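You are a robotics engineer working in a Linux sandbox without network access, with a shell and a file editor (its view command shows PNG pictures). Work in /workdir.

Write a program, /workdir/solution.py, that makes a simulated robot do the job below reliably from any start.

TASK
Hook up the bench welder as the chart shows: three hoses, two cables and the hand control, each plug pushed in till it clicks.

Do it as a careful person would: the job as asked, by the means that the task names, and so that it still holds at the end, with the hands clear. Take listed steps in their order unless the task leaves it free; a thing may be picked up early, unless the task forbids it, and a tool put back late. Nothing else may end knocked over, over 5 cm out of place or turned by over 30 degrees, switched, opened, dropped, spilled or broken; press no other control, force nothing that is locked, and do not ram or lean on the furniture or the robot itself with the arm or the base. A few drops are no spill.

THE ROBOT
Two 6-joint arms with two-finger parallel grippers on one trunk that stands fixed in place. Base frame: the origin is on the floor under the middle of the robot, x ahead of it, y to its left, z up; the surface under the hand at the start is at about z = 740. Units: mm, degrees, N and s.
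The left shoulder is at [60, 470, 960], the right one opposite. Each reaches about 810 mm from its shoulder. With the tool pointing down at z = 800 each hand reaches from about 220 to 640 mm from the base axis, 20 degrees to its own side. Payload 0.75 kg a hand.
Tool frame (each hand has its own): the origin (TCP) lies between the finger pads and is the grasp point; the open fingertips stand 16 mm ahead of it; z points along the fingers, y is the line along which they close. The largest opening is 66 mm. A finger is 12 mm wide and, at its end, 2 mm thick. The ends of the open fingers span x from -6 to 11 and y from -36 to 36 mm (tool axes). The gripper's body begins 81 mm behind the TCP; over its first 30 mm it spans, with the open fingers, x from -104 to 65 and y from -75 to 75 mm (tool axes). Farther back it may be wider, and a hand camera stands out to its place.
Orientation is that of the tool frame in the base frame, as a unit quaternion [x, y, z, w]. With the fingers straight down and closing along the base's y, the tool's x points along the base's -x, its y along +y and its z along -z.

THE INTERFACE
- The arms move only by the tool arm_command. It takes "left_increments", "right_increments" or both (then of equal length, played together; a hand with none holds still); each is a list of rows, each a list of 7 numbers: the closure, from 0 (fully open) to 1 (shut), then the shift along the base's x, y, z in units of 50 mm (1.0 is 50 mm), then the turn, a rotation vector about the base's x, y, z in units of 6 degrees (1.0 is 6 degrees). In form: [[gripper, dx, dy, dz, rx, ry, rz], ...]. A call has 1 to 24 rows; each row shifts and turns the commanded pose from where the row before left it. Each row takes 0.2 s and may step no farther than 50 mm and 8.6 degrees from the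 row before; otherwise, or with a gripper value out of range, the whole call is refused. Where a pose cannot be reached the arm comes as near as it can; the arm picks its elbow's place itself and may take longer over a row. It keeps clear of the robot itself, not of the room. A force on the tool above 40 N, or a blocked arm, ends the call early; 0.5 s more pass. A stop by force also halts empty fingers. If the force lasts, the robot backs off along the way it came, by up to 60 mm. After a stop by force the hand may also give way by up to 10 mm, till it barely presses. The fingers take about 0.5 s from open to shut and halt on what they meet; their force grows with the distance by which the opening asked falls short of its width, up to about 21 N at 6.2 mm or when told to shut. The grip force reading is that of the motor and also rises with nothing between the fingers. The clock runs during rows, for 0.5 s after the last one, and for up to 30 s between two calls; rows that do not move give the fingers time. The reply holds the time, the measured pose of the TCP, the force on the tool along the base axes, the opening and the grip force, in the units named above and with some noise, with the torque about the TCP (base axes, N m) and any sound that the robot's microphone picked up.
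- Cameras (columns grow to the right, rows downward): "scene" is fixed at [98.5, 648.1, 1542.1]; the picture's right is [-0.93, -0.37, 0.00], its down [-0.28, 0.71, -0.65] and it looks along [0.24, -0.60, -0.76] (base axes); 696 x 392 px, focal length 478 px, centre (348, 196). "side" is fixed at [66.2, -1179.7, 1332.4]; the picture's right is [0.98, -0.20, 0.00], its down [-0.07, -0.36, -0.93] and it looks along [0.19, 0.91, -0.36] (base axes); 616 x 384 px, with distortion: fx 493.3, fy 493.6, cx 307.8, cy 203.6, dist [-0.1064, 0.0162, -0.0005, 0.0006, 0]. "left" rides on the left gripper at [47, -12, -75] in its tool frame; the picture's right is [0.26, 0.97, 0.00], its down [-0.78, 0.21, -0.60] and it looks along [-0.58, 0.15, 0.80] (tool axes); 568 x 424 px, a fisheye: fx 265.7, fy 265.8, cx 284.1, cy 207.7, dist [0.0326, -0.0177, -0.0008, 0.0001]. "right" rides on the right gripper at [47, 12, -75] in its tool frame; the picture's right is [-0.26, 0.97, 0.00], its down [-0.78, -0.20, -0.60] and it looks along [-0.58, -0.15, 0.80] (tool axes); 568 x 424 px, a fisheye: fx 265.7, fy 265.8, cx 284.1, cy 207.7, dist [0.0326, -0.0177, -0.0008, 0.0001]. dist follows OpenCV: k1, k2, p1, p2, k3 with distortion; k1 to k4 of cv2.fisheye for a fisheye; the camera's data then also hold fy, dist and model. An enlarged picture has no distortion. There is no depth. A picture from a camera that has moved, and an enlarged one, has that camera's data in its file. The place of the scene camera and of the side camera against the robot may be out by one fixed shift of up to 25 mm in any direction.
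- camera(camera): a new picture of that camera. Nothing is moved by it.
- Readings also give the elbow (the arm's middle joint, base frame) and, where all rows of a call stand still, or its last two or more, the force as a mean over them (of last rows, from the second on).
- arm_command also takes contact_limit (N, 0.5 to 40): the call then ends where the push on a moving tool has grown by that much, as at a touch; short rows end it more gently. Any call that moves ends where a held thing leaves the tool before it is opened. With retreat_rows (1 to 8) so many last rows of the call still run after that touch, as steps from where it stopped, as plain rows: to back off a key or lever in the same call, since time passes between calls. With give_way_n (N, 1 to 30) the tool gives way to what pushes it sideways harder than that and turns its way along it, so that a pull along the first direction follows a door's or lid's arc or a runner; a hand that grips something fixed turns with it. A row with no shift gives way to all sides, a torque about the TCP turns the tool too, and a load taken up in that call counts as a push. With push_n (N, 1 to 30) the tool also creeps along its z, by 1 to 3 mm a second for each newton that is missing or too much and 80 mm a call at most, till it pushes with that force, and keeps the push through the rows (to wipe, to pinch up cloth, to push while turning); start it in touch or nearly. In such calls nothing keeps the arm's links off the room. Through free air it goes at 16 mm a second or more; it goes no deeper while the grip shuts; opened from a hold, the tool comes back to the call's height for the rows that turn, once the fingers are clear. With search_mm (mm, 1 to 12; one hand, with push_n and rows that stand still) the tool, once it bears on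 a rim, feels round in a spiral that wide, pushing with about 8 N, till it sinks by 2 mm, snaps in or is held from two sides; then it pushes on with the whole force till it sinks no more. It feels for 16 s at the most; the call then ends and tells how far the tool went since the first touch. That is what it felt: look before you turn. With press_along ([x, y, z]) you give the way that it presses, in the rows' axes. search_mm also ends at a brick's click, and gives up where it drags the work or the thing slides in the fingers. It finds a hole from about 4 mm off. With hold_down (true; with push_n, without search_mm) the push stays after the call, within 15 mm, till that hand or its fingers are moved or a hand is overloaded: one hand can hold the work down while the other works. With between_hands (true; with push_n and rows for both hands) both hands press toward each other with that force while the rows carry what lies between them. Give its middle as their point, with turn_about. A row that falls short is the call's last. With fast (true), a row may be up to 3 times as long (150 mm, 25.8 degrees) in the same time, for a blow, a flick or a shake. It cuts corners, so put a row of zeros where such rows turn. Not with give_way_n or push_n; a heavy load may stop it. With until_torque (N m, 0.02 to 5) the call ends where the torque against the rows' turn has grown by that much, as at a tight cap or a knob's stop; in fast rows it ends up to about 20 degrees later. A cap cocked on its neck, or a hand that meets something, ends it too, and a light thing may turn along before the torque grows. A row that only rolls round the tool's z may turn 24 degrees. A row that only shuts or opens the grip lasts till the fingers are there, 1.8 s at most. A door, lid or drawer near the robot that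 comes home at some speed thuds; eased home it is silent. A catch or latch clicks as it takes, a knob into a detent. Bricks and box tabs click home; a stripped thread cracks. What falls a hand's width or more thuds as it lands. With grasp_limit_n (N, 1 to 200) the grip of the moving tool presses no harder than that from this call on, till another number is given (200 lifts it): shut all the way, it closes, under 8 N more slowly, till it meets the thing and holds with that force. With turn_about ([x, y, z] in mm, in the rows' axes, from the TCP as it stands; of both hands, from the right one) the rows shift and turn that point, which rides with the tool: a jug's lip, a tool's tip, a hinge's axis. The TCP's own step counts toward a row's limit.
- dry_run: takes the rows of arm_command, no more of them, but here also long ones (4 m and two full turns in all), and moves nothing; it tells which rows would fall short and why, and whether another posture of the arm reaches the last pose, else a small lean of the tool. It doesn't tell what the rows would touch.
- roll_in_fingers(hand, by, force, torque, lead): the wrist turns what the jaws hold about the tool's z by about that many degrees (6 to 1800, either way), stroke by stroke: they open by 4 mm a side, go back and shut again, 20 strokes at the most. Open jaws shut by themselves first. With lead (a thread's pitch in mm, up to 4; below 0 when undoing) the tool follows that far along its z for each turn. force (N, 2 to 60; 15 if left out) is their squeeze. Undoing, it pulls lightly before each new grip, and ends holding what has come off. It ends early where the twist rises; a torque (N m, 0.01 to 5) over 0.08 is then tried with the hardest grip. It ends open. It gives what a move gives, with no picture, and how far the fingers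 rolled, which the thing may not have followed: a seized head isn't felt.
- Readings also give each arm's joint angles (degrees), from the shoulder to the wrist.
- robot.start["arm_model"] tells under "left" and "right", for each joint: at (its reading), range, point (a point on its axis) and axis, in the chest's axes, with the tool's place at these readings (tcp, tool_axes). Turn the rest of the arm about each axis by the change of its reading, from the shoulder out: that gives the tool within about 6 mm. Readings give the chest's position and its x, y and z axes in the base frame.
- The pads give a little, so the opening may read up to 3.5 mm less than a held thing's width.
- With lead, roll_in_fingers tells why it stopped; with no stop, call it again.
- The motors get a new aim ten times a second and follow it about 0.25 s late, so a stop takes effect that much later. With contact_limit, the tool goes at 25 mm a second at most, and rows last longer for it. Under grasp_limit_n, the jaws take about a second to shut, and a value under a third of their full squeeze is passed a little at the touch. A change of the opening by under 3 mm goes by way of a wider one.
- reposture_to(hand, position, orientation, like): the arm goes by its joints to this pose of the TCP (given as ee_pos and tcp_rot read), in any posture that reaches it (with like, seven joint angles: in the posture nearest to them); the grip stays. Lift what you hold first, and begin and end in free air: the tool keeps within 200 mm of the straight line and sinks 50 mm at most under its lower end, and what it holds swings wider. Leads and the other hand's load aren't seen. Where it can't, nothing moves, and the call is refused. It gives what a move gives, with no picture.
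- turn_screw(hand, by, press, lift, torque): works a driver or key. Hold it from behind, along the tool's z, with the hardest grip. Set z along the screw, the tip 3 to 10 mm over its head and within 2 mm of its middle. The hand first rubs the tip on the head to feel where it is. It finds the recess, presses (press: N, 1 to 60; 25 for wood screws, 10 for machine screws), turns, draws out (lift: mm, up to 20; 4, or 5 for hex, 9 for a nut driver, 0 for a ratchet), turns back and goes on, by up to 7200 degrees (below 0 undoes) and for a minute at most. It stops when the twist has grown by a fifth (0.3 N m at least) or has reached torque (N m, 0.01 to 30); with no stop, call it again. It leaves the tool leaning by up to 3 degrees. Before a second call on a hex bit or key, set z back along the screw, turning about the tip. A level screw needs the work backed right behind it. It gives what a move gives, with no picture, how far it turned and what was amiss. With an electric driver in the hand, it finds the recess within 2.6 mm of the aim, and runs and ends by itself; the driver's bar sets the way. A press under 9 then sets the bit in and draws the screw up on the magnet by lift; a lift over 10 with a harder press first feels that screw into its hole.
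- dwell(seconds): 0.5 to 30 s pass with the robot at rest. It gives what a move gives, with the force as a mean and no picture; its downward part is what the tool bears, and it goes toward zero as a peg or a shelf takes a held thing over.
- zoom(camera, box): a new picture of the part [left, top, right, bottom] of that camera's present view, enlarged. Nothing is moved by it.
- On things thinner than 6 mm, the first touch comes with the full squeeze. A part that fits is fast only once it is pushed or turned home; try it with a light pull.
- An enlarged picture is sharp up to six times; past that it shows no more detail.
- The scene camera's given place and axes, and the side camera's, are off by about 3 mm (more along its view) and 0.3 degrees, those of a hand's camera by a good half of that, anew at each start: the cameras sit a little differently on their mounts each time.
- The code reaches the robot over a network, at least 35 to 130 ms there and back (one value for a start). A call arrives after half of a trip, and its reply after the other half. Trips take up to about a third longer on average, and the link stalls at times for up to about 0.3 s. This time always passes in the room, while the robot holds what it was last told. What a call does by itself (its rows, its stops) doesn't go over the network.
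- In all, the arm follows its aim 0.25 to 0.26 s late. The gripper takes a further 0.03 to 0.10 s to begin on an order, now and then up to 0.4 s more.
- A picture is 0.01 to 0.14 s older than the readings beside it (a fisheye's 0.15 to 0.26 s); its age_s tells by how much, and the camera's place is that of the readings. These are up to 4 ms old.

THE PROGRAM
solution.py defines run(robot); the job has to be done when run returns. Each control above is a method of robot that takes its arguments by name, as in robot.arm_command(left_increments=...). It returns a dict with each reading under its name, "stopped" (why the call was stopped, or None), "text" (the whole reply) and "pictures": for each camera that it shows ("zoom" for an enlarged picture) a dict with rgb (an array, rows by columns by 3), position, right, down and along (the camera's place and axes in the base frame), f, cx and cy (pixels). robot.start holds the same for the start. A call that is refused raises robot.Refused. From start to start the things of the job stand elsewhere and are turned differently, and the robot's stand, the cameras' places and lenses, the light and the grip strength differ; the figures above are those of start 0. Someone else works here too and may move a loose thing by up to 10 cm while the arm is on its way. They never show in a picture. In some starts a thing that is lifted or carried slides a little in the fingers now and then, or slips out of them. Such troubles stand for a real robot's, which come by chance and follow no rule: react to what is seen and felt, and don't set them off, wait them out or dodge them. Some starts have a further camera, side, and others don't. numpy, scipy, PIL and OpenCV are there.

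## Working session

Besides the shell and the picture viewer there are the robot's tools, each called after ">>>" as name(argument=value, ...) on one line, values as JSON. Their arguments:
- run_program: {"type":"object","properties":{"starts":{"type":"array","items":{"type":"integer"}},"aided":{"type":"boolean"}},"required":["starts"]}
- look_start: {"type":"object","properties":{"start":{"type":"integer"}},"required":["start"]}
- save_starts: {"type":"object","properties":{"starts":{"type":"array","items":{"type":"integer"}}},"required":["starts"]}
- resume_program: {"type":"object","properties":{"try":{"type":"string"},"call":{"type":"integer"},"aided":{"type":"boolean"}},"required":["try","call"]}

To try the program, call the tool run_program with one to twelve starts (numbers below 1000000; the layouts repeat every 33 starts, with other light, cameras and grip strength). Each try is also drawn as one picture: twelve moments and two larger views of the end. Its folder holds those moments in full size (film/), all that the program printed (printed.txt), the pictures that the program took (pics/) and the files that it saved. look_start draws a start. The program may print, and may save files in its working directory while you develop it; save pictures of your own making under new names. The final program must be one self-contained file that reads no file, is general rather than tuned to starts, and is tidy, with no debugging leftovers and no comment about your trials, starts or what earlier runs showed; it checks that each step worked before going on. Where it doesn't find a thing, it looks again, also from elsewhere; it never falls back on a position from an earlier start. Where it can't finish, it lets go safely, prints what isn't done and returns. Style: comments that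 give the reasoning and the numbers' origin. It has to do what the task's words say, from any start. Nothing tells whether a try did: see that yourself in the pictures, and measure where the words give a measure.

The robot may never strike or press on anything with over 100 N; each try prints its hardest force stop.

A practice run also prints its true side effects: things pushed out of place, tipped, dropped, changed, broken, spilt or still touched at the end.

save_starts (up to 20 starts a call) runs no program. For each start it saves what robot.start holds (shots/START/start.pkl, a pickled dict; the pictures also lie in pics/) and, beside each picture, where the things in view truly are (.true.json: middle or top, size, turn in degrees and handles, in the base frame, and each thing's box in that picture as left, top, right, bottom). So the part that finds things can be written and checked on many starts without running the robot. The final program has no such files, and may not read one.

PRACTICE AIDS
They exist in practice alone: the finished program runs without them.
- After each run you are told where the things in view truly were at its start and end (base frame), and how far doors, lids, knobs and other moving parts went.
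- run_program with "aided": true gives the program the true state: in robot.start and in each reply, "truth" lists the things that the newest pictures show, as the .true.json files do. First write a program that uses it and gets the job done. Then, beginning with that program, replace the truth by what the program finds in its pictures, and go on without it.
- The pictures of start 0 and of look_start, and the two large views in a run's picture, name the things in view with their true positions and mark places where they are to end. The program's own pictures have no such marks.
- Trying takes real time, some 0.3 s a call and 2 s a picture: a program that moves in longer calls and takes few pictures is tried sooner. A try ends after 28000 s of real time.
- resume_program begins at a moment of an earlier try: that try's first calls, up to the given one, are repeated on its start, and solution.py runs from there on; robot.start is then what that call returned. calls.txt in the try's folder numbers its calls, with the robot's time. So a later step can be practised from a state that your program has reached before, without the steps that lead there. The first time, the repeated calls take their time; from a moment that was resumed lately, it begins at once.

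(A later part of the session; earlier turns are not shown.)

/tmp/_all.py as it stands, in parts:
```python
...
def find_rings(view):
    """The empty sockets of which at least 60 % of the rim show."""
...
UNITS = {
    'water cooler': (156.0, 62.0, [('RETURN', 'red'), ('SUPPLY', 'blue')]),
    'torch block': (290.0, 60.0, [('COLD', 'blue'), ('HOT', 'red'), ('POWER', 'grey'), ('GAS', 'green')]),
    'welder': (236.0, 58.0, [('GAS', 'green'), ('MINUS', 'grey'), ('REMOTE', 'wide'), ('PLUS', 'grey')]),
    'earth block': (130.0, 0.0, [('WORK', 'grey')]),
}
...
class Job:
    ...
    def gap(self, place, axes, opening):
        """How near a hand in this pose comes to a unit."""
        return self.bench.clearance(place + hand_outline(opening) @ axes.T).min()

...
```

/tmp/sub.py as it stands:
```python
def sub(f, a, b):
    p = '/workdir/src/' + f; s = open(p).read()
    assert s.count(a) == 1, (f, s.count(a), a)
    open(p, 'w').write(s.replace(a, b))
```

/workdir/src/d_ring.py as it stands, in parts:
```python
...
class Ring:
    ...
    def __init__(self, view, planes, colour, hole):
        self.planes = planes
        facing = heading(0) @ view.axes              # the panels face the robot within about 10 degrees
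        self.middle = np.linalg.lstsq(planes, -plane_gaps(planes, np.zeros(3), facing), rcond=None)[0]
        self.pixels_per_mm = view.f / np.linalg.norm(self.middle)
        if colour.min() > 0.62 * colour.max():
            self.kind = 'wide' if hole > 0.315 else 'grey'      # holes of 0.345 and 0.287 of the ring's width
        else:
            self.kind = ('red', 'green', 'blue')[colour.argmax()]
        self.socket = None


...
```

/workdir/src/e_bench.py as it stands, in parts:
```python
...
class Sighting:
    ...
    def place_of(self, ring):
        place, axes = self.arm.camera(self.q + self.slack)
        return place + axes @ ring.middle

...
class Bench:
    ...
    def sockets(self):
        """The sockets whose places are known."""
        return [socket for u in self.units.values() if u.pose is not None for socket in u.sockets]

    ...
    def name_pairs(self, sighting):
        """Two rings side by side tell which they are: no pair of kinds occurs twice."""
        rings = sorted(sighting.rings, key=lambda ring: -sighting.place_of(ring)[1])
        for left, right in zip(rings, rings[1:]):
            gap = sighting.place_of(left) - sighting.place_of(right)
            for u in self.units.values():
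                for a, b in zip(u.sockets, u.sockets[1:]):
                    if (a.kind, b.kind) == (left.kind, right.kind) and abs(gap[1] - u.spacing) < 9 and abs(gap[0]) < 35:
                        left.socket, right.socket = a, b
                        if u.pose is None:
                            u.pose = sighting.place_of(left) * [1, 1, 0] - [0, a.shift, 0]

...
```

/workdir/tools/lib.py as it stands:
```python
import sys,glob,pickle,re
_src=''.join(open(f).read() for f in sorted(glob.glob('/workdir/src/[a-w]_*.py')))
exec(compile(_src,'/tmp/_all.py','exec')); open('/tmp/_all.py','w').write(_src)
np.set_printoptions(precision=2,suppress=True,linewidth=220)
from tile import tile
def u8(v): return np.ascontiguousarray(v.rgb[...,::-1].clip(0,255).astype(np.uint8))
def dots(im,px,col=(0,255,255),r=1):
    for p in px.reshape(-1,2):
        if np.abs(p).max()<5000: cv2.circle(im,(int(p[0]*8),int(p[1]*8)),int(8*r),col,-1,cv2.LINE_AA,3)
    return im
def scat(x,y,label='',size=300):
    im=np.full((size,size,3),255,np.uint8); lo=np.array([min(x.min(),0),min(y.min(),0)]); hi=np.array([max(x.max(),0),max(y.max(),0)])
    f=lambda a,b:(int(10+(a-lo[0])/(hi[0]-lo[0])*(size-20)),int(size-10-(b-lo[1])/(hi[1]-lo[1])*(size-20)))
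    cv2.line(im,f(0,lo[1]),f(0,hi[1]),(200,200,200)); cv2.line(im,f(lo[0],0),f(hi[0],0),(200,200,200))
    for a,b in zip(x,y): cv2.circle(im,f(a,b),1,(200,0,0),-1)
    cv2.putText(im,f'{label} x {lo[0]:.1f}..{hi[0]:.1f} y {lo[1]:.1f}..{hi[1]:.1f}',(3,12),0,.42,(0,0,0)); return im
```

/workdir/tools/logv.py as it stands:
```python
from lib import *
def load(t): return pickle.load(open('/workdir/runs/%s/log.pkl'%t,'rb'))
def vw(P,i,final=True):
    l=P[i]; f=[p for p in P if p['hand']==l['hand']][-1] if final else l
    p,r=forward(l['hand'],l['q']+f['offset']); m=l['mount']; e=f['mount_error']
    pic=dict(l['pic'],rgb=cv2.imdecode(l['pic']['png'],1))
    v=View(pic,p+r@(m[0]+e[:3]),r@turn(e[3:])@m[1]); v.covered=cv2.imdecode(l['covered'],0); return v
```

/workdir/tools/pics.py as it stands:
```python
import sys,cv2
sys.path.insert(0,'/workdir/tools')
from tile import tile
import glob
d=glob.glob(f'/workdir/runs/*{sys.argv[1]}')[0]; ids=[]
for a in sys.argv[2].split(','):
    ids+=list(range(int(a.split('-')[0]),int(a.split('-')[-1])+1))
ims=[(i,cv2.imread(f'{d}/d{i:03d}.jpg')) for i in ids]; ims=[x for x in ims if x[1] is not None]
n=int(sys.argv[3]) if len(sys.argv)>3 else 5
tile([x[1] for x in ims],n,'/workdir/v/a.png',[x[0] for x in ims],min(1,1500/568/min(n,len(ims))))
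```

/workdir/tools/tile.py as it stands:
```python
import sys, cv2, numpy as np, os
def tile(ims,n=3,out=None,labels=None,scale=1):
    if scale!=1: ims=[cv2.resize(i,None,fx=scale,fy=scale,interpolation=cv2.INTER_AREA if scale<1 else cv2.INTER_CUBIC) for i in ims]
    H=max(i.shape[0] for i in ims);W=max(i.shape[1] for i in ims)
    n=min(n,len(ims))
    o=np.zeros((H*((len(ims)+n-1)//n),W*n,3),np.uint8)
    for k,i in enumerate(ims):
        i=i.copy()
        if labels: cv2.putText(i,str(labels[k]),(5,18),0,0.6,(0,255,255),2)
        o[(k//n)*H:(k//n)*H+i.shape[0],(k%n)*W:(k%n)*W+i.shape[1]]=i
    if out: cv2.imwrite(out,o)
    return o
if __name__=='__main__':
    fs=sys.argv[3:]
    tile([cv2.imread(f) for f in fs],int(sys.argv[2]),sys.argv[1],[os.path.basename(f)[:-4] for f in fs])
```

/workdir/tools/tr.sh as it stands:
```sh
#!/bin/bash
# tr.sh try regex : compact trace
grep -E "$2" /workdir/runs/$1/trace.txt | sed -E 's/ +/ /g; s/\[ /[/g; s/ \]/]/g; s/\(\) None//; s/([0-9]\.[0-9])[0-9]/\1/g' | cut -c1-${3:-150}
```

>>> run_program(starts=[352,385,418,342,375,344,336,354,343,346])

```text
start 352: the program ran to its end; ended at 885 s after 438 calls; force stops 0; side effects: none; picture: runs/039_start352/film.png
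truly, at the start (base frame, mm): blue hose middle [311.0, 319.0, 748.0]; blue plug middle [378.0, 394.0, 748.0], turned -81.0 degrees; blue plug middle [402.0, 279.0, 749.0], turned -74.0 degrees; red hose middle [326.0, 331.0, 746.0]; red plug middle [425.0, 463.0, 748.0], turned -90.0 degrees; red plug middle [459.0, 214.0, 748.0], turned -85.0 degrees; green hose middle [371.0, -20.0, 744.0]; green plug middle [431.0, 55.0, 747.0], turned -75.0 degrees; green plug middle [460.0, -55.0, 747.0], turned -75.0 degrees; black cable middle [259.0, 80.0, 744.0]; black plug middle [407.0, 152.0, 751.0], turned -108.0 degrees; black plug middle [334.0, -67.0, 751.0], turned -108.0 degrees; yellow cable middle [315.0, -331.0, 745.0]; yellow plug middle [348.0, -229.0, 751.0], turned -58.0 degrees; yellow plug middle [421.0, -346.0, 751.0], turned -58.0 degrees; grey lead middle [326.0, -139.0, 745.0]
truly, at the end (base frame, mm): blue hose middle [414.0, 323.0, 788.0]; blue plug middle [483.0, 387.0, 795.0], turned -90.0 degrees; blue plug middle [506.0, 265.0, 795.0], turned -90.0 degrees; red hose middle [392.0, 333.0, 788.0]; red plug middle [483.0, 450.0, 795.0], turned -91.0 degrees; red plug middle [508.0, 205.0, 795.0], turned -90.0 degrees; green hose middle [435.0, 31.0, 790.0]; green plug middle [508.0, 85.0, 795.0], turned -90.0 degrees; green plug middle [518.0, -22.0, 795.0], turned -92.0 degrees; black cable middle [389.0, 34.0, 778.0]; black plug middle [503.0, 145.0, 795.0], turned -90.0 degrees; black plug middle [510.0, -80.0, 794.0], turned -92.0 degrees; yellow cable middle [424.0, -265.0, 789.0]; yellow plug middle [505.0, -196.0, 795.0], turned -92.0 degrees; yellow plug middle [503.0, -340.0, 795.0], turned -90.0 degrees; grey lead middle [386.0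, -158.0, 768.0]
All eleven plugs have clicked and are still in.

start 385: the program ran to its end; ended at 967 s after 469 calls; force stops 0; side effects: none; picture: runs/039_start385/film.png
truly, at the start (base frame, mm): blue hose middle [311.0, 319.0, 748.0]; blue plug middle [378.0, 394.0, 748.0], turned -81.0 degrees; blue plug middle [402.0, 279.0, 749.0], turned -74.0 degrees; red hose middle [325.0, 331.0, 746.0]; red plug middle [425.0, 463.0, 748.0], turned -90.0 degrees; red plug middle [459.0, 214.0, 748.0], turned -85.0 degrees; green hose middle [371.0, -19.0, 744.0]; green plug middle [431.0, 55.0, 747.0], turned -75.0 degrees; green plug middle [460.0, -54.0, 747.0], turned -75.0 degrees; black cable middle [259.0, 80.0, 744.0]; black plug middle [407.0, 152.0, 751.0], turned -108.0 degrees; black plug middle [334.0, -67.0, 751.0], turned -108.0 degrees; yellow cable middle [315.0, -331.0, 745.0]; yellow plug middle [348.0, -229.0, 751.0], turned -58.0 degrees; yellow plug middle [421.0, -346.0, 751.0], turned -58.0 degrees; grey lead middle [326.0, -138.0, 745.0]
truly, at the end (base frame, mm): blue hose middle [414.0, 322.0, 788.0]; blue plug middle [484.0, 387.0, 795.0], turned -90.0 degrees; blue plug middle [506.0, 265.0, 795.0], turned -91.0 degrees; red hose middle [390.0, 347.0, 790.0]; red plug middle [482.0, 449.0, 795.0], turned -90.0 degrees; red plug middle [507.0, 205.0, 795.0], turned -90.0 degrees; green hose middle [435.0, 31.0, 790.0]; green plug middle [508.0, 85.0, 795.0], turned -90.0 degrees; green plug middle [517.0, -22.0, 795.0], turned -92.0 degrees; black cable middle [389.0, 34.0, 777.0]; black plug middle [503.0, 145.0, 795.0], turned -90.0 degrees; black plug middle [511.0, -80.0, 795.0], turned -92.0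 degrees; yellow cable middle [423.0, -265.0, 789.0]; yellow plug middle [505.0, -196.0, 795.0], turned -92.0 degrees; yellow plug middle [503.0, -340.0, 795.0], turned -91.0 degrees; grey lead middle [386.0, -156.0, 768.0]
All eleven plugs have clicked and are still in.

start 418: the program ran to its end; ended at 889 s after 435 calls; force stops 0; side effects: none; picture: runs/039_start418/film.png
truly, at the start (base frame, mm): blue hose middle [311.0, 319.0, 748.0]; blue plug middle [378.0, 394.0, 748.0], turned -81.0 degrees; blue plug middle [402.0, 279.0, 749.0], turned -74.0 degrees; red hose middle [326.0, 331.0, 746.0]; red plug middle [425.0, 463.0, 748.0], turned -90.0 degrees; red plug middle [459.0, 214.0, 748.0], turned -85.0 degrees; green hose middle [371.0, -20.0, 744.0]; green plug middle [431.0, 55.0, 747.0], turned -75.0 degrees; green plug middle [460.0, -55.0, 747.0], turned -75.0 degrees; black cable middle [259.0, 80.0, 744.0]; black plug middle [407.0, 152.0, 751.0], turned -108.0 degrees; black plug middle [334.0, -67.0, 751.0], turned -108.0 degrees; yellow cable middle [315.0, -331.0, 745.0]; yellow plug middle [348.0, -229.0, 751.0], turned -58.0 degrees; yellow plug middle [421.0, -346.0, 751.0], turned -58.0 degrees; grey lead middle [326.0, -139.0, 745.0]
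truly, at the end (base frame, mm): blue hose middle [414.0, 323.0, 789.0]; blue plug middle [483.0, 387.0, 795.0], turned -90.0 degrees; blue plug middle [507.0, 265.0, 795.0], turned -91.0 degrees; red hose middle [392.0, 333.0, 789.0]; red plug middle [483.0, 449.0, 795.0], turned -90.0 degrees; red plug middle [507.0, 204.0, 795.0], turned -89.0 degrees; green hose middle [435.0, 31.0, 790.0]; green plug middle [508.0, 85.0, 795.0], turned -90.0 degrees; green plug middle [518.0, -23.0, 795.0], turned -92.0 degrees; black cable middle [389.0, 34.0, 777.0]; black plug middle [504.0, 145.0, 795.0], turned -90.0 degrees; black plug middle [511.0, -80.0, 795.0], turned -92.0 degrees; yellow cable middle [423.0, -265.0, 789.0]; yellow plug middle [505.0, -196.0, 795.0], turned -92.0 degrees; yellow plug middle [503.0, -340.0, 795.0], turned -91.0 degrees; grey lead middle [387.0, -158.0, 768.0]
All eleven plugs have clicked and are still in.

start 342: the program ran to its end; ended at 786 s after 402 calls; force stops 0; side effects: none; picture: runs/039_start342/film.png
truly, at the start (base frame, mm): blue hose middle [290.0, 357.0, 748.0]; blue plug middle [365.0, 423.0, 748.0], turned -87.0 degrees; blue plug middle [376.0, 313.0, 749.0], turned -77.0 degrees; red hose middle [300.0, 369.0, 747.0]; red plug middle [403.0, 497.0, 748.0], turned -92.0 degrees; red plug middle [428.0, 247.0, 748.0], turned -86.0 degrees; green hose middle [338.0, 68.0, 744.0]; green plug middle [403.0, 139.0, 747.0], turned -79.0 degrees; green plug middle [424.0, 28.0, 747.0], turned -79.0 degrees; black cable middle [243.0, 85.0, 744.0]; black plug middle [369.0, 191.0, 751.0], turned -94.0 degrees; black plug middle [351.0, -40.0, 751.0], turned -94.0 degrees; yellow cable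 middle [258.0, -258.0, 746.0]; yellow plug middle [293.0, -186.0, 751.0], turned -68.0 degrees; yellow plug middle [346.0, -312.0, 751.0], turned -67.0 degrees; grey lead middle [257.0, -111.0, 745.0]
truly, at the end (base frame, mm): blue hose middle [371.0, 380.0, 789.0]; blue plug middle [445.0, 448.0, 795.0], turned -91.0 degrees; blue plug middle [457.0, 315.0, 795.0], turned -91.0 degrees; red hose middle [349.0, 393.0, 790.0]; red plug middle [445.0, 510.0, 795.0], turned -91.0 degrees; red plug middle [457.0, 255.0, 795.0], turned -90.0 degrees; green hose middle [381.0, 79.0, 791.0]; green plug middle [458.0, 135.0, 795.0], turned -90.0 degrees; green plug middle [458.0, 22.0, 795.0], turned -90.0 degrees; black cable middle [336.0, 80.0, 778.0]; black plug middle [453.0, 195.0, 795.0], turned -90.0 degrees; black plug middle [453.0, -36.0, 794.0], turned -90.0 degrees; yellow cable middle [393.0, -205.0, 792.0]; yellow plug middle [453.0, -152.0, 795.0], turned -90.0 degrees; yellow plug middle [453.0, -290.0, 795.0], turned -90.0 degrees; grey lead middle [335.0, -124.0, 768.0]
All eleven plugs have clicked and are still in.

start 375: the program ran to its end; ended at 764 s after 406 calls; force stops 0; side effects: none; picture: runs/039_start375/film.png
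truly, at the start (base frame, mm): blue hose middle [290.0, 357.0, 748.0]; blue plug middle [365.0, 423.0, 748.0], turned -87.0 degrees; blue plug middle [376.0, 313.0, 749.0], turned -77.0 degrees; red hose middle [300.0, 369.0, 747.0]; red plug middle [403.0, 497.0, 748.0], turned -92.0 degrees; red plug middle [428.0, 247.0, 748.0], turned -86.0 degrees; green hose middle [338.0, 68.0, 744.0]; green plug middle [403.0, 139.0, 747.0], turned -79.0 degrees; green plug middle [424.0, 28.0, 747.0], turned -79.0 degrees; black cable middle [243.0, 85.0, 744.0]; black plug middle [369.0, 191.0, 751.0], turned -94.0 degrees; black plug middle [351.0, -40.0, 751.0], turned -94.0 degrees; yellow cable middle [258.0, -258.0, 746.0]; yellow plug middle [293.0, -186.0, 751.0], turned -68.0 degrees; yellow plug middle [346.0, -312.0, 751.0], turned -67.0 degrees; grey lead middle [257.0, -111.0, 745.0]
truly, at the end (base frame, mm): blue hose middle [372.0, 380.0, 789.0]; blue plug middle [445.0, 448.0, 795.0], turned -91.0 degrees; blue plug middle [458.0, 315.0, 795.0], turned -90.0 degrees; red hose middle [351.0, 389.0, 789.0]; red plug middle [446.0, 510.0, 795.0], turned -91.0 degrees; red plug middle [457.0, 255.0, 795.0], turned -89.0 degrees; green hose middle [381.0, 79.0, 791.0]; green plug middle [459.0, 135.0, 795.0], turned -90.0 degrees; green plug middle [459.0, 22.0, 795.0], turned -90.0 degrees; black cable middle [337.0, 80.0, 778.0]; black plug middle [453.0, 195.0, 795.0], turned -90.0 degrees; black plug middle [453.0, -36.0, 795.0], turned -90.0 degrees; yellow cable middle [393.0, -206.0, 789.0]; yellow plug middle [453.0, -152.0, 795.0], turned -90.0 degrees; yellow plug middle [453.0, -290.0, 795.0], turned -90.0 degrees; grey lead middle [335.0,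 -124.0, 768.0]
All eleven plugs have clicked and are still in.

start 344: the program ran to its end; ended at 743 s after 390 calls; force stops 0; side effects: none; picture: runs/039_start344/film.png
truly, at the start (base frame, mm): blue hose middle [345.0, 208.0, 746.0]; blue plug middle [431.0, 267.0, 748.0], turned -93.0 degrees; blue plug middle [419.0, 141.0, 748.0], turned -91.0 degrees; red hose middle [358.0, 208.0, 744.0]; red plug middle [471.0, 339.0, 748.0], turned -85.0 degrees; red plug middle [484.0, 89.0, 748.0], turned -89.0 degrees; green hose middle [285.0, -37.0, 747.0]; green plug middle [376.0, -7.0, 748.0], turned -108.0 degrees; green plug middle [342.0, -113.0, 747.0], turned -107.0 degrees; black cable middle [330.0, -72.0, 747.0]; black plug middle [455.0, 34.0, 751.0], turned -95.0 degrees; black plug middle [438.0, -197.0, 751.0], turned -95.0 degrees; yellow cable middle [339.0, -355.0, 745.0]; yellow plug middle [441.0, -322.0, 751.0], turned -112.0 degrees; yellow plug middle [389.0, -450.0, 751.0], turned -112.0 degrees; grey lead middle [319.0, -266.0, 745.0]
truly, at the end (base frame, mm): blue hose middle [428.0, 230.0, 790.0]; blue plug middle [508.0, 295.0, 795.0], turned -90.0 degrees; blue plug middle [507.0, 165.0, 795.0], turned -90.0 degrees; red hose middle [392.0, 232.0, 773.0]; red plug middle [507.0, 357.0, 795.0], turned -90.0 degrees; red plug middle [507.0, 105.0, 795.0], turned -90.0 degrees; green hose middle [431.0, -66.0, 790.0]; green plug middle [508.0, -15.0, 795.0], turned -90.0 degrees; green plug middle [508.0, -127.0, 795.0], turned -92.0 degrees; black cable middle [398.0, -95.0, 792.0]; black plug middle [502.0, 44.0, 795.0], turned -88.0 degrees; black plug middle [503.0, -187.0, 795.0], turned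 -89.0 degrees; yellow cable middle [421.0, -370.0, 788.0]; yellow plug middle [503.0, -302.0, 795.0], turned -90.0 degrees; yellow plug middle [503.0, -440.0, 795.0], turned -90.0 degrees; grey lead middle [385.0, -273.0, 768.0]
All eleven plugs have clicked and are still in.

start 336: the program ran to its end; ended at 602 s after 303 calls; force stops 0; side effects: none; picture: runs/039_start336/film.png
truly, at the start (base frame, mm): blue hose middle [281.0, 292.0, 744.0]; blue plug middle [338.0, 378.0, 748.0], turned -73.0 degrees; blue plug middle [377.0, 254.0, 748.0], turned -73.0 degrees; red hose middle [280.0, 326.0, 744.0]; red plug middle [386.0, 462.0, 748.0], turned -85.0 degrees; red plug middle [409.0, 211.0, 748.0], turned -85.0 degrees; green hose middle [338.0, 72.0, 744.0]; green plug middle [428.0, 104.0, 747.0], turned -106.0 degrees; green plug middle [397.0, -4.0, 747.0], turned -106.0 degrees; black cable middle [337.0, 55.0, 744.0]; black plug middle [457.0, 168.0, 751.0], turned -91.0 degrees; black plug middle [452.0, -63.0, 751.0], turned -91.0 degrees; yellow cable middle [300.0, -203.0, 747.0]; yellow plug middle [361.0, -112.0, 751.0], turned -88.0 degrees; yellow plug middle [366.0, -250.0, 751.0], turned -88.0 degrees; grey lead middle [329.0, -161.0, 745.0]
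truly, at the end (base frame, mm): blue hose middle [281.0, 292.0, 744.0]; blue plug middle [338.0, 378.0, 748.0], turned -73.0 degrees; blue plug middle [377.0, 254.0, 748.0], turned -73.0 degrees; red hose middle [280.0, 326.0, 744.0]; red plug middle [386.0, 462.0, 748.0], turned -85.0 degrees; red plug middle [409.0, 211.0, 748.0], turned -85.0 degrees; green hose middle [433.0, 29.0, 790.0]; green plug middle [507.0, 85.0, 795.0], turned -90.0 degrees; green plug middle [513.0, -31.0, 795.0], turned -96.0 degrees; black cable middle [386.0, 35.0, 778.0]; black plug middle [503.0, 145.0, 795.0], turned -90.0 degrees; black plug middle [502.0, -88.0, 795.0], turned -96.0 degrees; yellow cable middle [432.0, -287.0, 789.0]; yellow plug middle [489.0, -203.0, 795.0], turned -96.0 degrees; yellow plug middle [503.0, -340.0, 795.0], turned -90.0 degrees; grey lead middle [376.0, -167.0, 769.0]
Not done: the blue plug is not in the water cooler's SUPPLY socket: a socket of this lead was not found.
Not done: the blue plug is not in the torch block's COLD socket: a socket of this lead was not found.
Not done: the red plug is not in the water cooler's RETURN socket: a socket of this lead was not found.
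Not done: the red plug is not in the torch block's HOT socket: a socket of this lead was not found.

start 354: the program ran to its end; ended at 938 s after 461 calls; force stops 0; side effects: none; picture: runs/039_start354/film.png
truly, at the start (base frame, mm): blue hose middle [247.0, 229.0, 749.0]; blue plug middle [307.0, 304.0, 748.0], turned -79.0 degrees; blue plug middle [338.0, 213.0, 749.0], turned -58.0 degrees; red hose middle [263.0, 297.0, 744.0]; red plug middle [347.0, 450.0, 748.0], turned -73.0 degrees; red plug middle [408.0, 205.0, 748.0], turned -75.0 degrees; green hose middle [280.0, 88.0, 744.0]; green plug middle [368.0, 128.0, 747.0], turned -101.0 degrees; green plug middle [344.0, 17.0, 747.0], turned -102.0 degrees; black cable middle [288.0, -50.0, 746.0]; black plug middle [400.0, 78.0, 751.0], turned -81.0 degrees; black plug middle [410.0, -148.0, 751.0], turned -80.0 degrees; yellow cable middle [252.0, -316.0, 745.0]; yellow plug middle [310.0, -238.0, 751.0], turned -92.0 degrees; yellow plug middle [306.0, -376.0, 751.0], turned -91.0 degrees; grey lead middle [290.0, -214.0, 745.0]
truly, at the end (base frame, mm): blue hose middle [388.0, 275.0, 788.0]; blue plug middle [479.0, 342.0, 795.0], turned -76.0 degrees; blue plug middle [457.0, 215.0, 794.0], turned -89.0 degrees; red hose middle [343.0, 270.0, 768.0]; red plug middle [463.0, 402.0, 795.0], turned -76.0 degrees; red plug middle [457.0, 155.0, 794.0], turned -90.0 degrees; green hose middle [382.0, -24.0, 791.0]; green plug middle [458.0, 35.0, 795.0], turned -90.0 degrees; green plug middle [458.0, -78.0, 795.0], turned -89.0 degrees; black cable middle [337.0, -21.0, 779.0]; black plug middle [454.0, 95.0, 795.0], turned -90.0 degrees; black plug middle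 [453.0, -136.0, 795.0], turned -90.0 degrees; yellow cable middle [397.0, -330.0, 788.0]; yellow plug middle [453.0, -252.0, 795.0], turned -91.0 degrees; yellow plug middle [453.0, -390.0, 795.0], turned -90.0 degrees; grey lead middle [333.0, -220.0, 769.0]
All eleven plugs have clicked and are still in.

start 343: the program ran to its end; ended at 765 s after 429 calls; force stops 0; side effects: none; picture: runs/039_start343/film.png
truly, at the start (base frame, mm): blue hose middle [389.0, 258.0, 744.0]; blue plug middle [442.0, 346.0, 748.0], turned -70.0 degrees; blue plug middle [486.0, 224.0, 748.0], turned -70.0 degrees; red hose middle [379.0, 250.0, 744.0]; red plug middle [454.0, 406.0, 748.0], turned -72.0 degrees; red plug middle [530.0, 166.0, 748.0], turned -72.0 degrees; green hose middle [425.0, 79.0, 744.0]; green plug middle [516.0, 107.0, 747.0], turned -109.0 degrees; green plug middle [479.0, 0.0, 747.0], turned -109.0 degrees; black cable middle [333.0, -59.0, 745.0]; black plug middle [431.0, 74.0, 751.0], turned -81.0 degrees; black plug middle [468.0, -154.0, 751.0], turned -81.0 degrees; yellow cable middle [393.0, -351.0, 745.0]; yellow plug middle [468.0, -274.0, 751.0], turned -85.0 degrees; yellow plug middle [481.0, -411.0, 751.0], turned -85.0 degrees; grey lead middle [337.0, -237.0, 745.0]
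truly, at the end (base frame, mm): blue hose middle [478.0, 276.0, 790.0]; blue plug middle [560.0, 349.0, 795.0], turned -78.0 degrees; blue plug middle [557.0, 215.0, 795.0], turned -90.0 degrees; red hose middle [435.0, 272.0, 770.0]; red plug middle [546.0, 409.0, 795.0], turned -77.0 degrees; red plug middle [557.0, 155.0, 794.0], turned -90.0 degrees; green hose middle [477.0, -19.0, 790.0]; green plug middle [558.0, 35.0, 795.0], turned -90.0 degrees; green plug middle [550.0, -83.0, 795.0], turned -96.0 degrees; black cable middle [430.0, -14.0, 777.0]; black plug middle [553.0, 95.0, 795.0], turned -91.0 degrees; black plug middle [538.0, -140.0, 794.0], turned -96.0 degrees; yellow cable middle [459.0, -322.0, 788.0]; yellow plug middle [525.0, -255.0, 795.0], turned -96.0 degrees; yellow plug middle [553.0, -390.0, 795.0], turned -90.0 degrees; grey lead middle [417.0, -229.0, 768.0]
All eleven plugs have clicked and are still in.

start 346: the program ran to its end; ended at 681 s after 385 calls; force stops 0; side effects: none; picture: runs/039_start346/film.png
truly, at the start (base frame, mm): blue hose middle [291.0, 257.0, 744.0]; blue plug middle [352.0, 340.0, 748.0], turned -75.0 degrees; blue plug middle [385.0, 214.0, 748.0], turned -75.0 degrees; red hose middle [267.0, 290.0, 744.0]; red plug middle [382.0, 418.0, 748.0], turned -89.0 degrees; red plug middle [387.0, 166.0, 748.0], turned -89.0 degrees; green hose middle [373.0, 65.0, 754.0]; green plug middle [459.0, 105.0, 747.0], turned -102.0 degrees; green plug middle [435.0, -6.0, 747.0], turned -102.0 degrees; black cable middle [265.0, -26.0, 744.0]; black plug middle [374.0, 98.0, 751.0], turned -86.0 degrees; black plug middle [391.0, -133.0, 751.0], turned -86.0 degrees; yellow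 cable middle [323.0, -303.0, 745.0]; yellow plug middle [429.0, -287.0, 751.0], turned -122.0 degrees; yellow plug middle [357.0, -404.0, 751.0], turned -122.0 degrees; grey lead middle [292.0, -203.0, 745.0]
truly, at the end (base frame, mm): blue hose middle [418.0, 271.0, 790.0]; blue plug middle [488.0, 347.0, 795.0], turned -78.0 degrees; blue plug middle [508.0, 215.0, 795.0], turned -90.0 degrees; red hose middle [375.0, 269.0, 771.0]; red plug middle [473.0, 407.0, 795.0], turned -78.0 degrees; red plug middle [507.0, 155.0, 795.0], turned -90.0 degrees; green hose middle [442.0, -22.0, 801.0]; green plug middle [508.0, 35.0, 795.0], turned -90.0 degrees; green plug middle [527.0, -82.0, 795.0], turned -99.0 degrees; black cable middle [391.0, -16.0, 777.0]; black plug middle [503.0, 95.0, 795.0], turned -90.0 degrees; black plug middle [512.0, -138.0, 794.0], turned -99.0 degrees; yellow cable middle [418.0, -316.0, 788.0]; yellow plug middle [494.0, -253.0, 795.0], turned -99.0 degrees; yellow plug middle [502.0, -390.0, 795.0], turned -91.0 degrees; grey lead middle [384.0, -214.0, 768.0]
All eleven plugs have clicked and are still in.
```

```bash
cd /workdir && tools/tr.sh 039_start336 'bench|SETBACK' 300; python3 tools/pics.py 039_start336 0-3,12-15 4; cd tools; cat > t10.py <<'E'
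from logv import *
import lib,sys
P,C=load(sys.argv[1])
for i in map(int,sys.argv[2].split(',')):
    v=vw(P,i)
    print(i,[(r.kind,(v.place+v.axes@r.middle).round().tolist(),len(r.planes),round(r.pixels_per_mm,2)) for r in find_rings(v)])
E
python3 t10.py 039_start336 0,1,2,3,12,13,14,15;  python3 t10.py 038_start303 0,1,2,3; python3 t10.py 037_start303 0,1,2,3
```

```text
c29 p11 bench (None [513.8 176.2 0.4] [511.2 -116.7 -5.8] [517.0 -337.6 0.5]) (([-0.5 0.0 -0.1 0.7 2.1 -2.6] [0.4 -0.7 0.2 -0.0 0.0 0.0]) ([1.1 0.0 0.3 -2.1 -0.9 -1.0] [0.8 0.5 -1.4 -0.0 -0.0 -0.0]))
c55 p23 bench (None [514.1 177.7 0.5] [512.1 -115.3 -5.7] [519.6 -336.7 0.7]) (([-0.6 -0.1 0.0 0.7 2.1 -2.6] [0.9 -0.7 0.6 0.0 0.0 0.0]) ([1.0 0.3 0.0 -2.1 -0.9 -1.1] [0.2 0.5 -1.9 -0.1 -0.1 -0.0]))
c92 p30 SETBACK the hand came down on something
0 [('red', [583.0, 435.0, 791.0], 72, np.float64(1.32))]
1 [('blue', [611.0, 374.0, 787.0], 72, np.float64(1.3)), ('red', [575.0, 435.0, 791.0], 72, np.float64(1.44))]
2 [('red', [548.0, 426.0, 800.0], 70, np.float64(1.33)), ('blue', [582.0, 376.0, 797.0], 72, np.float64(1.3)), ('blue', [514.0, 268.0, 795.0], 72, np.float64(1.71)), ('red', [514.0, 207.0, 795.0], 72, np.float64(1.7))]
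3 [('green', [509.0, -19.0, 800.0], 51, np.float64(1.43)), ('red', [514.0, 208.0, 795.0], 72, np.float64(1.73)), ('green', [516.0, 88.0, 795.0], 72, np.float64(1.63)), ('grey', [510.0, 148.0, 797.0], 72, np.float64(1.74))]
12 [('blue', [639.0, 357.0, 784.0], 72, np.float64(1.0))]
13 [('red', [573.0, 437.0, 794.0], 72, np.float64(1.52))]
14 [('red', [559.0, 435.0, 797.0], 72, np.float64(1.29)), ('blue', [595.0, 380.0, 794.0], 72, np.float64(1.22)), ('blue', [515.0, 268.0, 795.0], 54, np.float64(1.53)), ('red', [515.0, 207.0, 795.0], 62, np.float64(1.45))]
15 [('blue', [576.0, 373.0, 799.0], 55, np.float64(1.3)), ('blue', [514.0, 268.0, 795.0], 72, np.float64(1.74)), ('red', [514.0, 208.0, 795.0], 72, np.float64(1.77)), ('grey', [511.0, 149.0, 796.0], 72, np.float64(1.74)), ('green', [516.0, 87.0, 795.0], 72, np.float64(1.58))]
0 [('red', [583.0, 434.0, 792.0], 72, np.float64(1.32))]
1 [('blue', [608.0, 374.0, 790.0], 72, np.float64(1.31)), ('red', [574.0, 435.0, 793.0], 72, np.float64(1.45))]
2 [('red', [548.0, 423.0, 801.0], 72, np.float64(1.34)), ('blue', [578.0, 372.0, 799.0], 72, np.float64(1.32)), ('blue', [512.0, 265.0, 796.0], 72, np.float64(1.72)), ('red', [513.0, 205.0, 796.0], 72, np.float64(1.7))]
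3 [('blue', [512.0, 265.0, 795.0], 44, np.float64(1.68)), ('red', [513.0, 205.0, 795.0], 72, np.float64(1.74)), ('green', [513.0, 86.0, 795.0], 72, np.float64(1.63)), ('green', [506.0, -21.0, 799.0], 52, np.float64(1.41)), ('grey', [510.0, 146.0, 796.0], 72, np.float64(1.73))]
0 [('red', [583.0, 434.0, 792.0], 72, np.float64(1.32))]
1 [('blue', [608.0, 374.0, 790.0], 72, np.float64(1.32)), ('red', [574.0, 435.0, 793.0], 72, np.float64(1.46))]
2 [('red', [548.0, 423.0, 801.0], 72, np.float64(1.34)), ('blue', [578.0, 372.0, 799.0], 72, np.float64(1.32)), ('blue', [513.0, 265.0, 796.0], 72, np.float64(1.72)), ('red', [514.0, 206.0, 796.0], 72, np.float64(1.71))]
3 [('red', [513.0, 206.0, 795.0], 72, np.float64(1.73)), ('green', [514.0, 86.0, 795.0], 72, np.float64(1.62)), ('grey', [511.0, 147.0, 796.0], 72, np.float64(1.73)), ('green', [508.0, -21.0, 799.0], 54, np.float64(1.41))]
```

View /workdir/v/a.png

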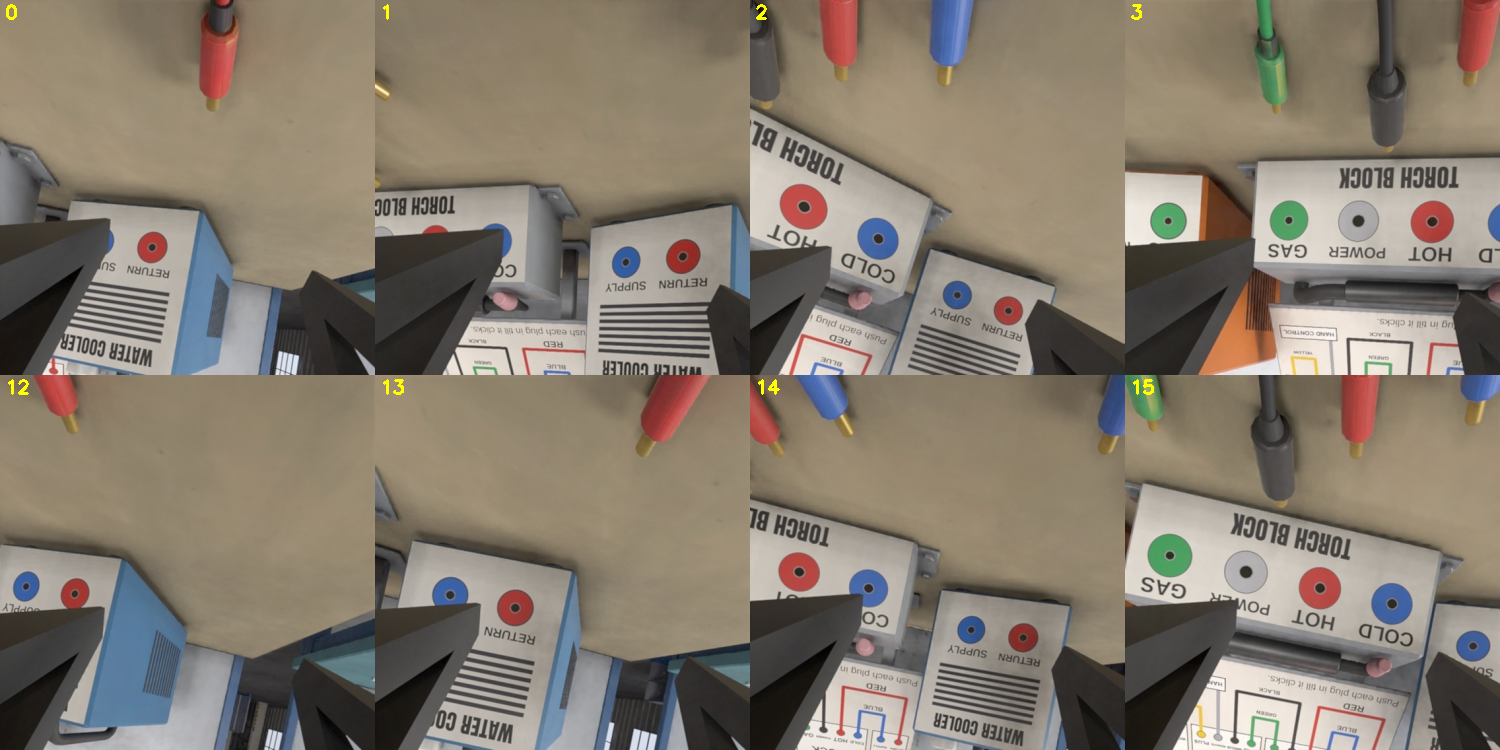

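```bash
cd /workdir/tools && cat > t11.py <<'E'
from logv import *
import lib,sys,glob,os,collections
kinds={}
for n,(w,sp,so) in UNITS.items():
    for a,b in zip(so,so[1:]): kinds[(a[1],b[1])]=(n,sp)
seen=set(); true=collections.defaultdict(list); far=[]
for d in sorted(glob.glob('/workdir/runs/03[0-9]_start*'),reverse=True):
    t=os.path.basename(d); lay=int(t.split('start')[1])%33
    if lay in seen or not os.path.exists(d+'/log.pkl'): continue
    seen.add(lay); P,C=load(t); cnt=collections.Counter()
    for i in range(12):
        v=vw(P,i,final=False); rs=[(r.kind,v.place+v.axes@r.middle) for r in find_rings(v)]
        rs=sorted([r for r in rs if abs(r[1][2]-795)<45],key=lambda r:-r[1][1])
        for a,b in zip(rs,rs[1:]):
            if (a[0],b[0]) in kinds:
                n,sp=kinds[(a[0],b[0])]; g=a[1]-b[1]
                if abs(g[1]-sp)<25: true[n].append((g[0],g[1]-sp)); cnt[n[:6]]+=1
                else: far.append((t,i,a[0],b[0],g.round()))
    print(lay,dict(cnt),flush=True)
for n,g in true.items(): g=np.array(g); print(n,len(g),g.min(0),g.max(0))
print(far)
E
timeout 570 python3 t11.py
```

```text
22 {'water ': 2, 'torch ': 7, 'welder': 8}
12 {'water ': 1, 'torch ': 5, 'welder': 9}
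24 {'water ': 3, 'torch ': 8, 'welder': 9}
16 {'water ': 2, 'torch ': 8, 'welder': 9}
14 {'water ': 2, 'torch ': 11, 'welder': 8}
13 {'water ': 2, 'torch ': 7, 'welder': 7}
6 {'water ': 2, 'torch ': 6, 'welder': 9}
18 {'water ': 2, 'torch ': 5, 'welder': 10}
30 {'water ': 3, 'torch ': 9, 'welder': 7}
26 {'water ': 1, 'torch ': 5, 'welder': 5}
20 {'water ': 1, 'torch ': 7, 'welder': 8}
19 {'water ': 2, 'torch ': 11, 'welder': 7}
3 {'water ': 3, 'torch ': 6, 'welder': 8}
31 {'water ': 1, 'torch ': 7, 'welder': 11}
29 {'water ': 2, 'torch ': 6, 'welder': 7}
8 {'water ': 1, 'torch ': 6, 'welder': 12}
5 {'water ': 2, 'torch ': 6, 'welder': 7}
32 {'water ': 3, 'torch ': 6, 'welder': 9}
28 {'water ': 2, 'torch ': 6, 'welder': 7}
27 {'water ': 1, 'torch ': 5, 'welder': 4}
25 {'water ': 2, 'torch ': 7, 'welder': 8}
23 {'water ': 2, 'torch ': 7, 'welder': 7}
21 {'water ': 1, 'torch ': 7, 'welder': 9}
17 {'water ': 3, 'torch ': 7, 'welder': 6}
15 {'water ': 1, 'torch ': 6, 'welder': 6}
11 {'water ': 2, 'torch ': 5, 'welder': 10}
10 {'water ': 3, 'torch ': 7, 'welder': 6}
9 {'water ': 3, 'torch ': 6, 'welder': 10}
7 {'water ': 3, 'torch ': 6, 'welder': 9}
4 {'water ': 2, 'torch ': 6, 'welder': 5}
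water cooler 60 [-39.05 -16.57] [10.33  4.88]
torch block 201 [-14.67  -6.59] [12.31  6.02]
welder 237 [ -7.86 -11.35] [21.57  8.14]
[('039_start418', 1, 'blue', 'red', array([-10., 176.,  -2.])), ('039_start346', 7, 'wide', 'grey', array([ 35., 219., -20.])), ('039_start336', 7, 'wide', 'grey', array([ 40., 228., -12.])), ('035_start102', 1, 'blue', 'red', array([ 69., 175.,  -5.])), ('034_start62', 1, 'blue', 'red', array([  5., 191.,  -3.])), ('034_start27', 4, 'green', 'grey', array([ 26., 167.,   0.])), ('033_start23', 9, 'grey', 'green', array([ 17., 163.,   4.])), ('033_start10', 1, 'blue', 'red', array([ 35., 178.,  -3.])), ('031_start4', 10, 'grey', 'green', array([  3., 180.,   1.]))]
```

```bash
cd /workdir && cat > /tmp/patch9.py <<'E'
from sub import sub
sub('e_bench.py', '''            gap = sighting.place_of(left) - sighting.place_of(right)
            for u in self.units.values():
                for a, b in zip(u.sockets, u.sockets[1:]):
                    if (a.kind, b.kind) == (left.kind, right.kind) and abs(gap[1] - u.spacing) < 9 and abs(gap[0]) < 35:
''', '''            gap = np.linalg.norm(sighting.place_of(left) - sighting.place_of(right))
            for u in self.units.values():
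                for a, b in zip(u.sockets, u.sockets[1:]):
                    # With a hidden ring between them they would be two spacings apart.
                    if (a.kind, b.kind) == (left.kind, right.kind) and 0.5 < gap / u.spacing < 1.5:
''')
sub('d_ring.py', "the panels face the robot within about 10 degrees", "the panels face the robot within about 20 degrees")
E
cd /tmp && python3 patch9.py && cd /workdir && ./build.sh && for s in 352 385 418 342 375 344 336 354 343 346; do echo "== $s"; tools/tr.sh 039_start$s 'SETBACK|OVER|plan .* [1-9][0-9]\.[0-9]+$|EVENT.*(pop|thud|stopped|force)' 130; done
```

```text
1632 solution.py
== 352
c101 p28 SETBACK the plug was not found
== 385
c100 p26 SETBACK the plug was not found
c188 p50 SETBACK the plug did not click
== 418
c106 p27 SETBACK the plug was not found
== 342
c101 p27 SETBACK the plug was not found
== 375
c284 p56 SETBACK the arm was stopped
== 344
== 336
c92 p30 SETBACK the hand came down on something
== 354
c152 p34 OVER black POWER [415.4 82.2 747.2] 139.2 1.0
c196 p41 OVER black MINUS [363.0 -74.7 749.3] -79.0 -1.0
c217 p44 SETBACK the plug is no longer where it lay
c261 p53 SETBACK the plug is no longer where it lay
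c314 p66 SETBACK the plug is no longer where it lay
== 343
c72 p18 EVENT None stopped in row 1 (left hand): the held thing left the tool; the commanded pose is now the measured one
c72 p18 SETBACK the arm was stopped
c167 p36 OVER black POWER [453.4 79.1 747.2] 124.8 1.0
== 346
```

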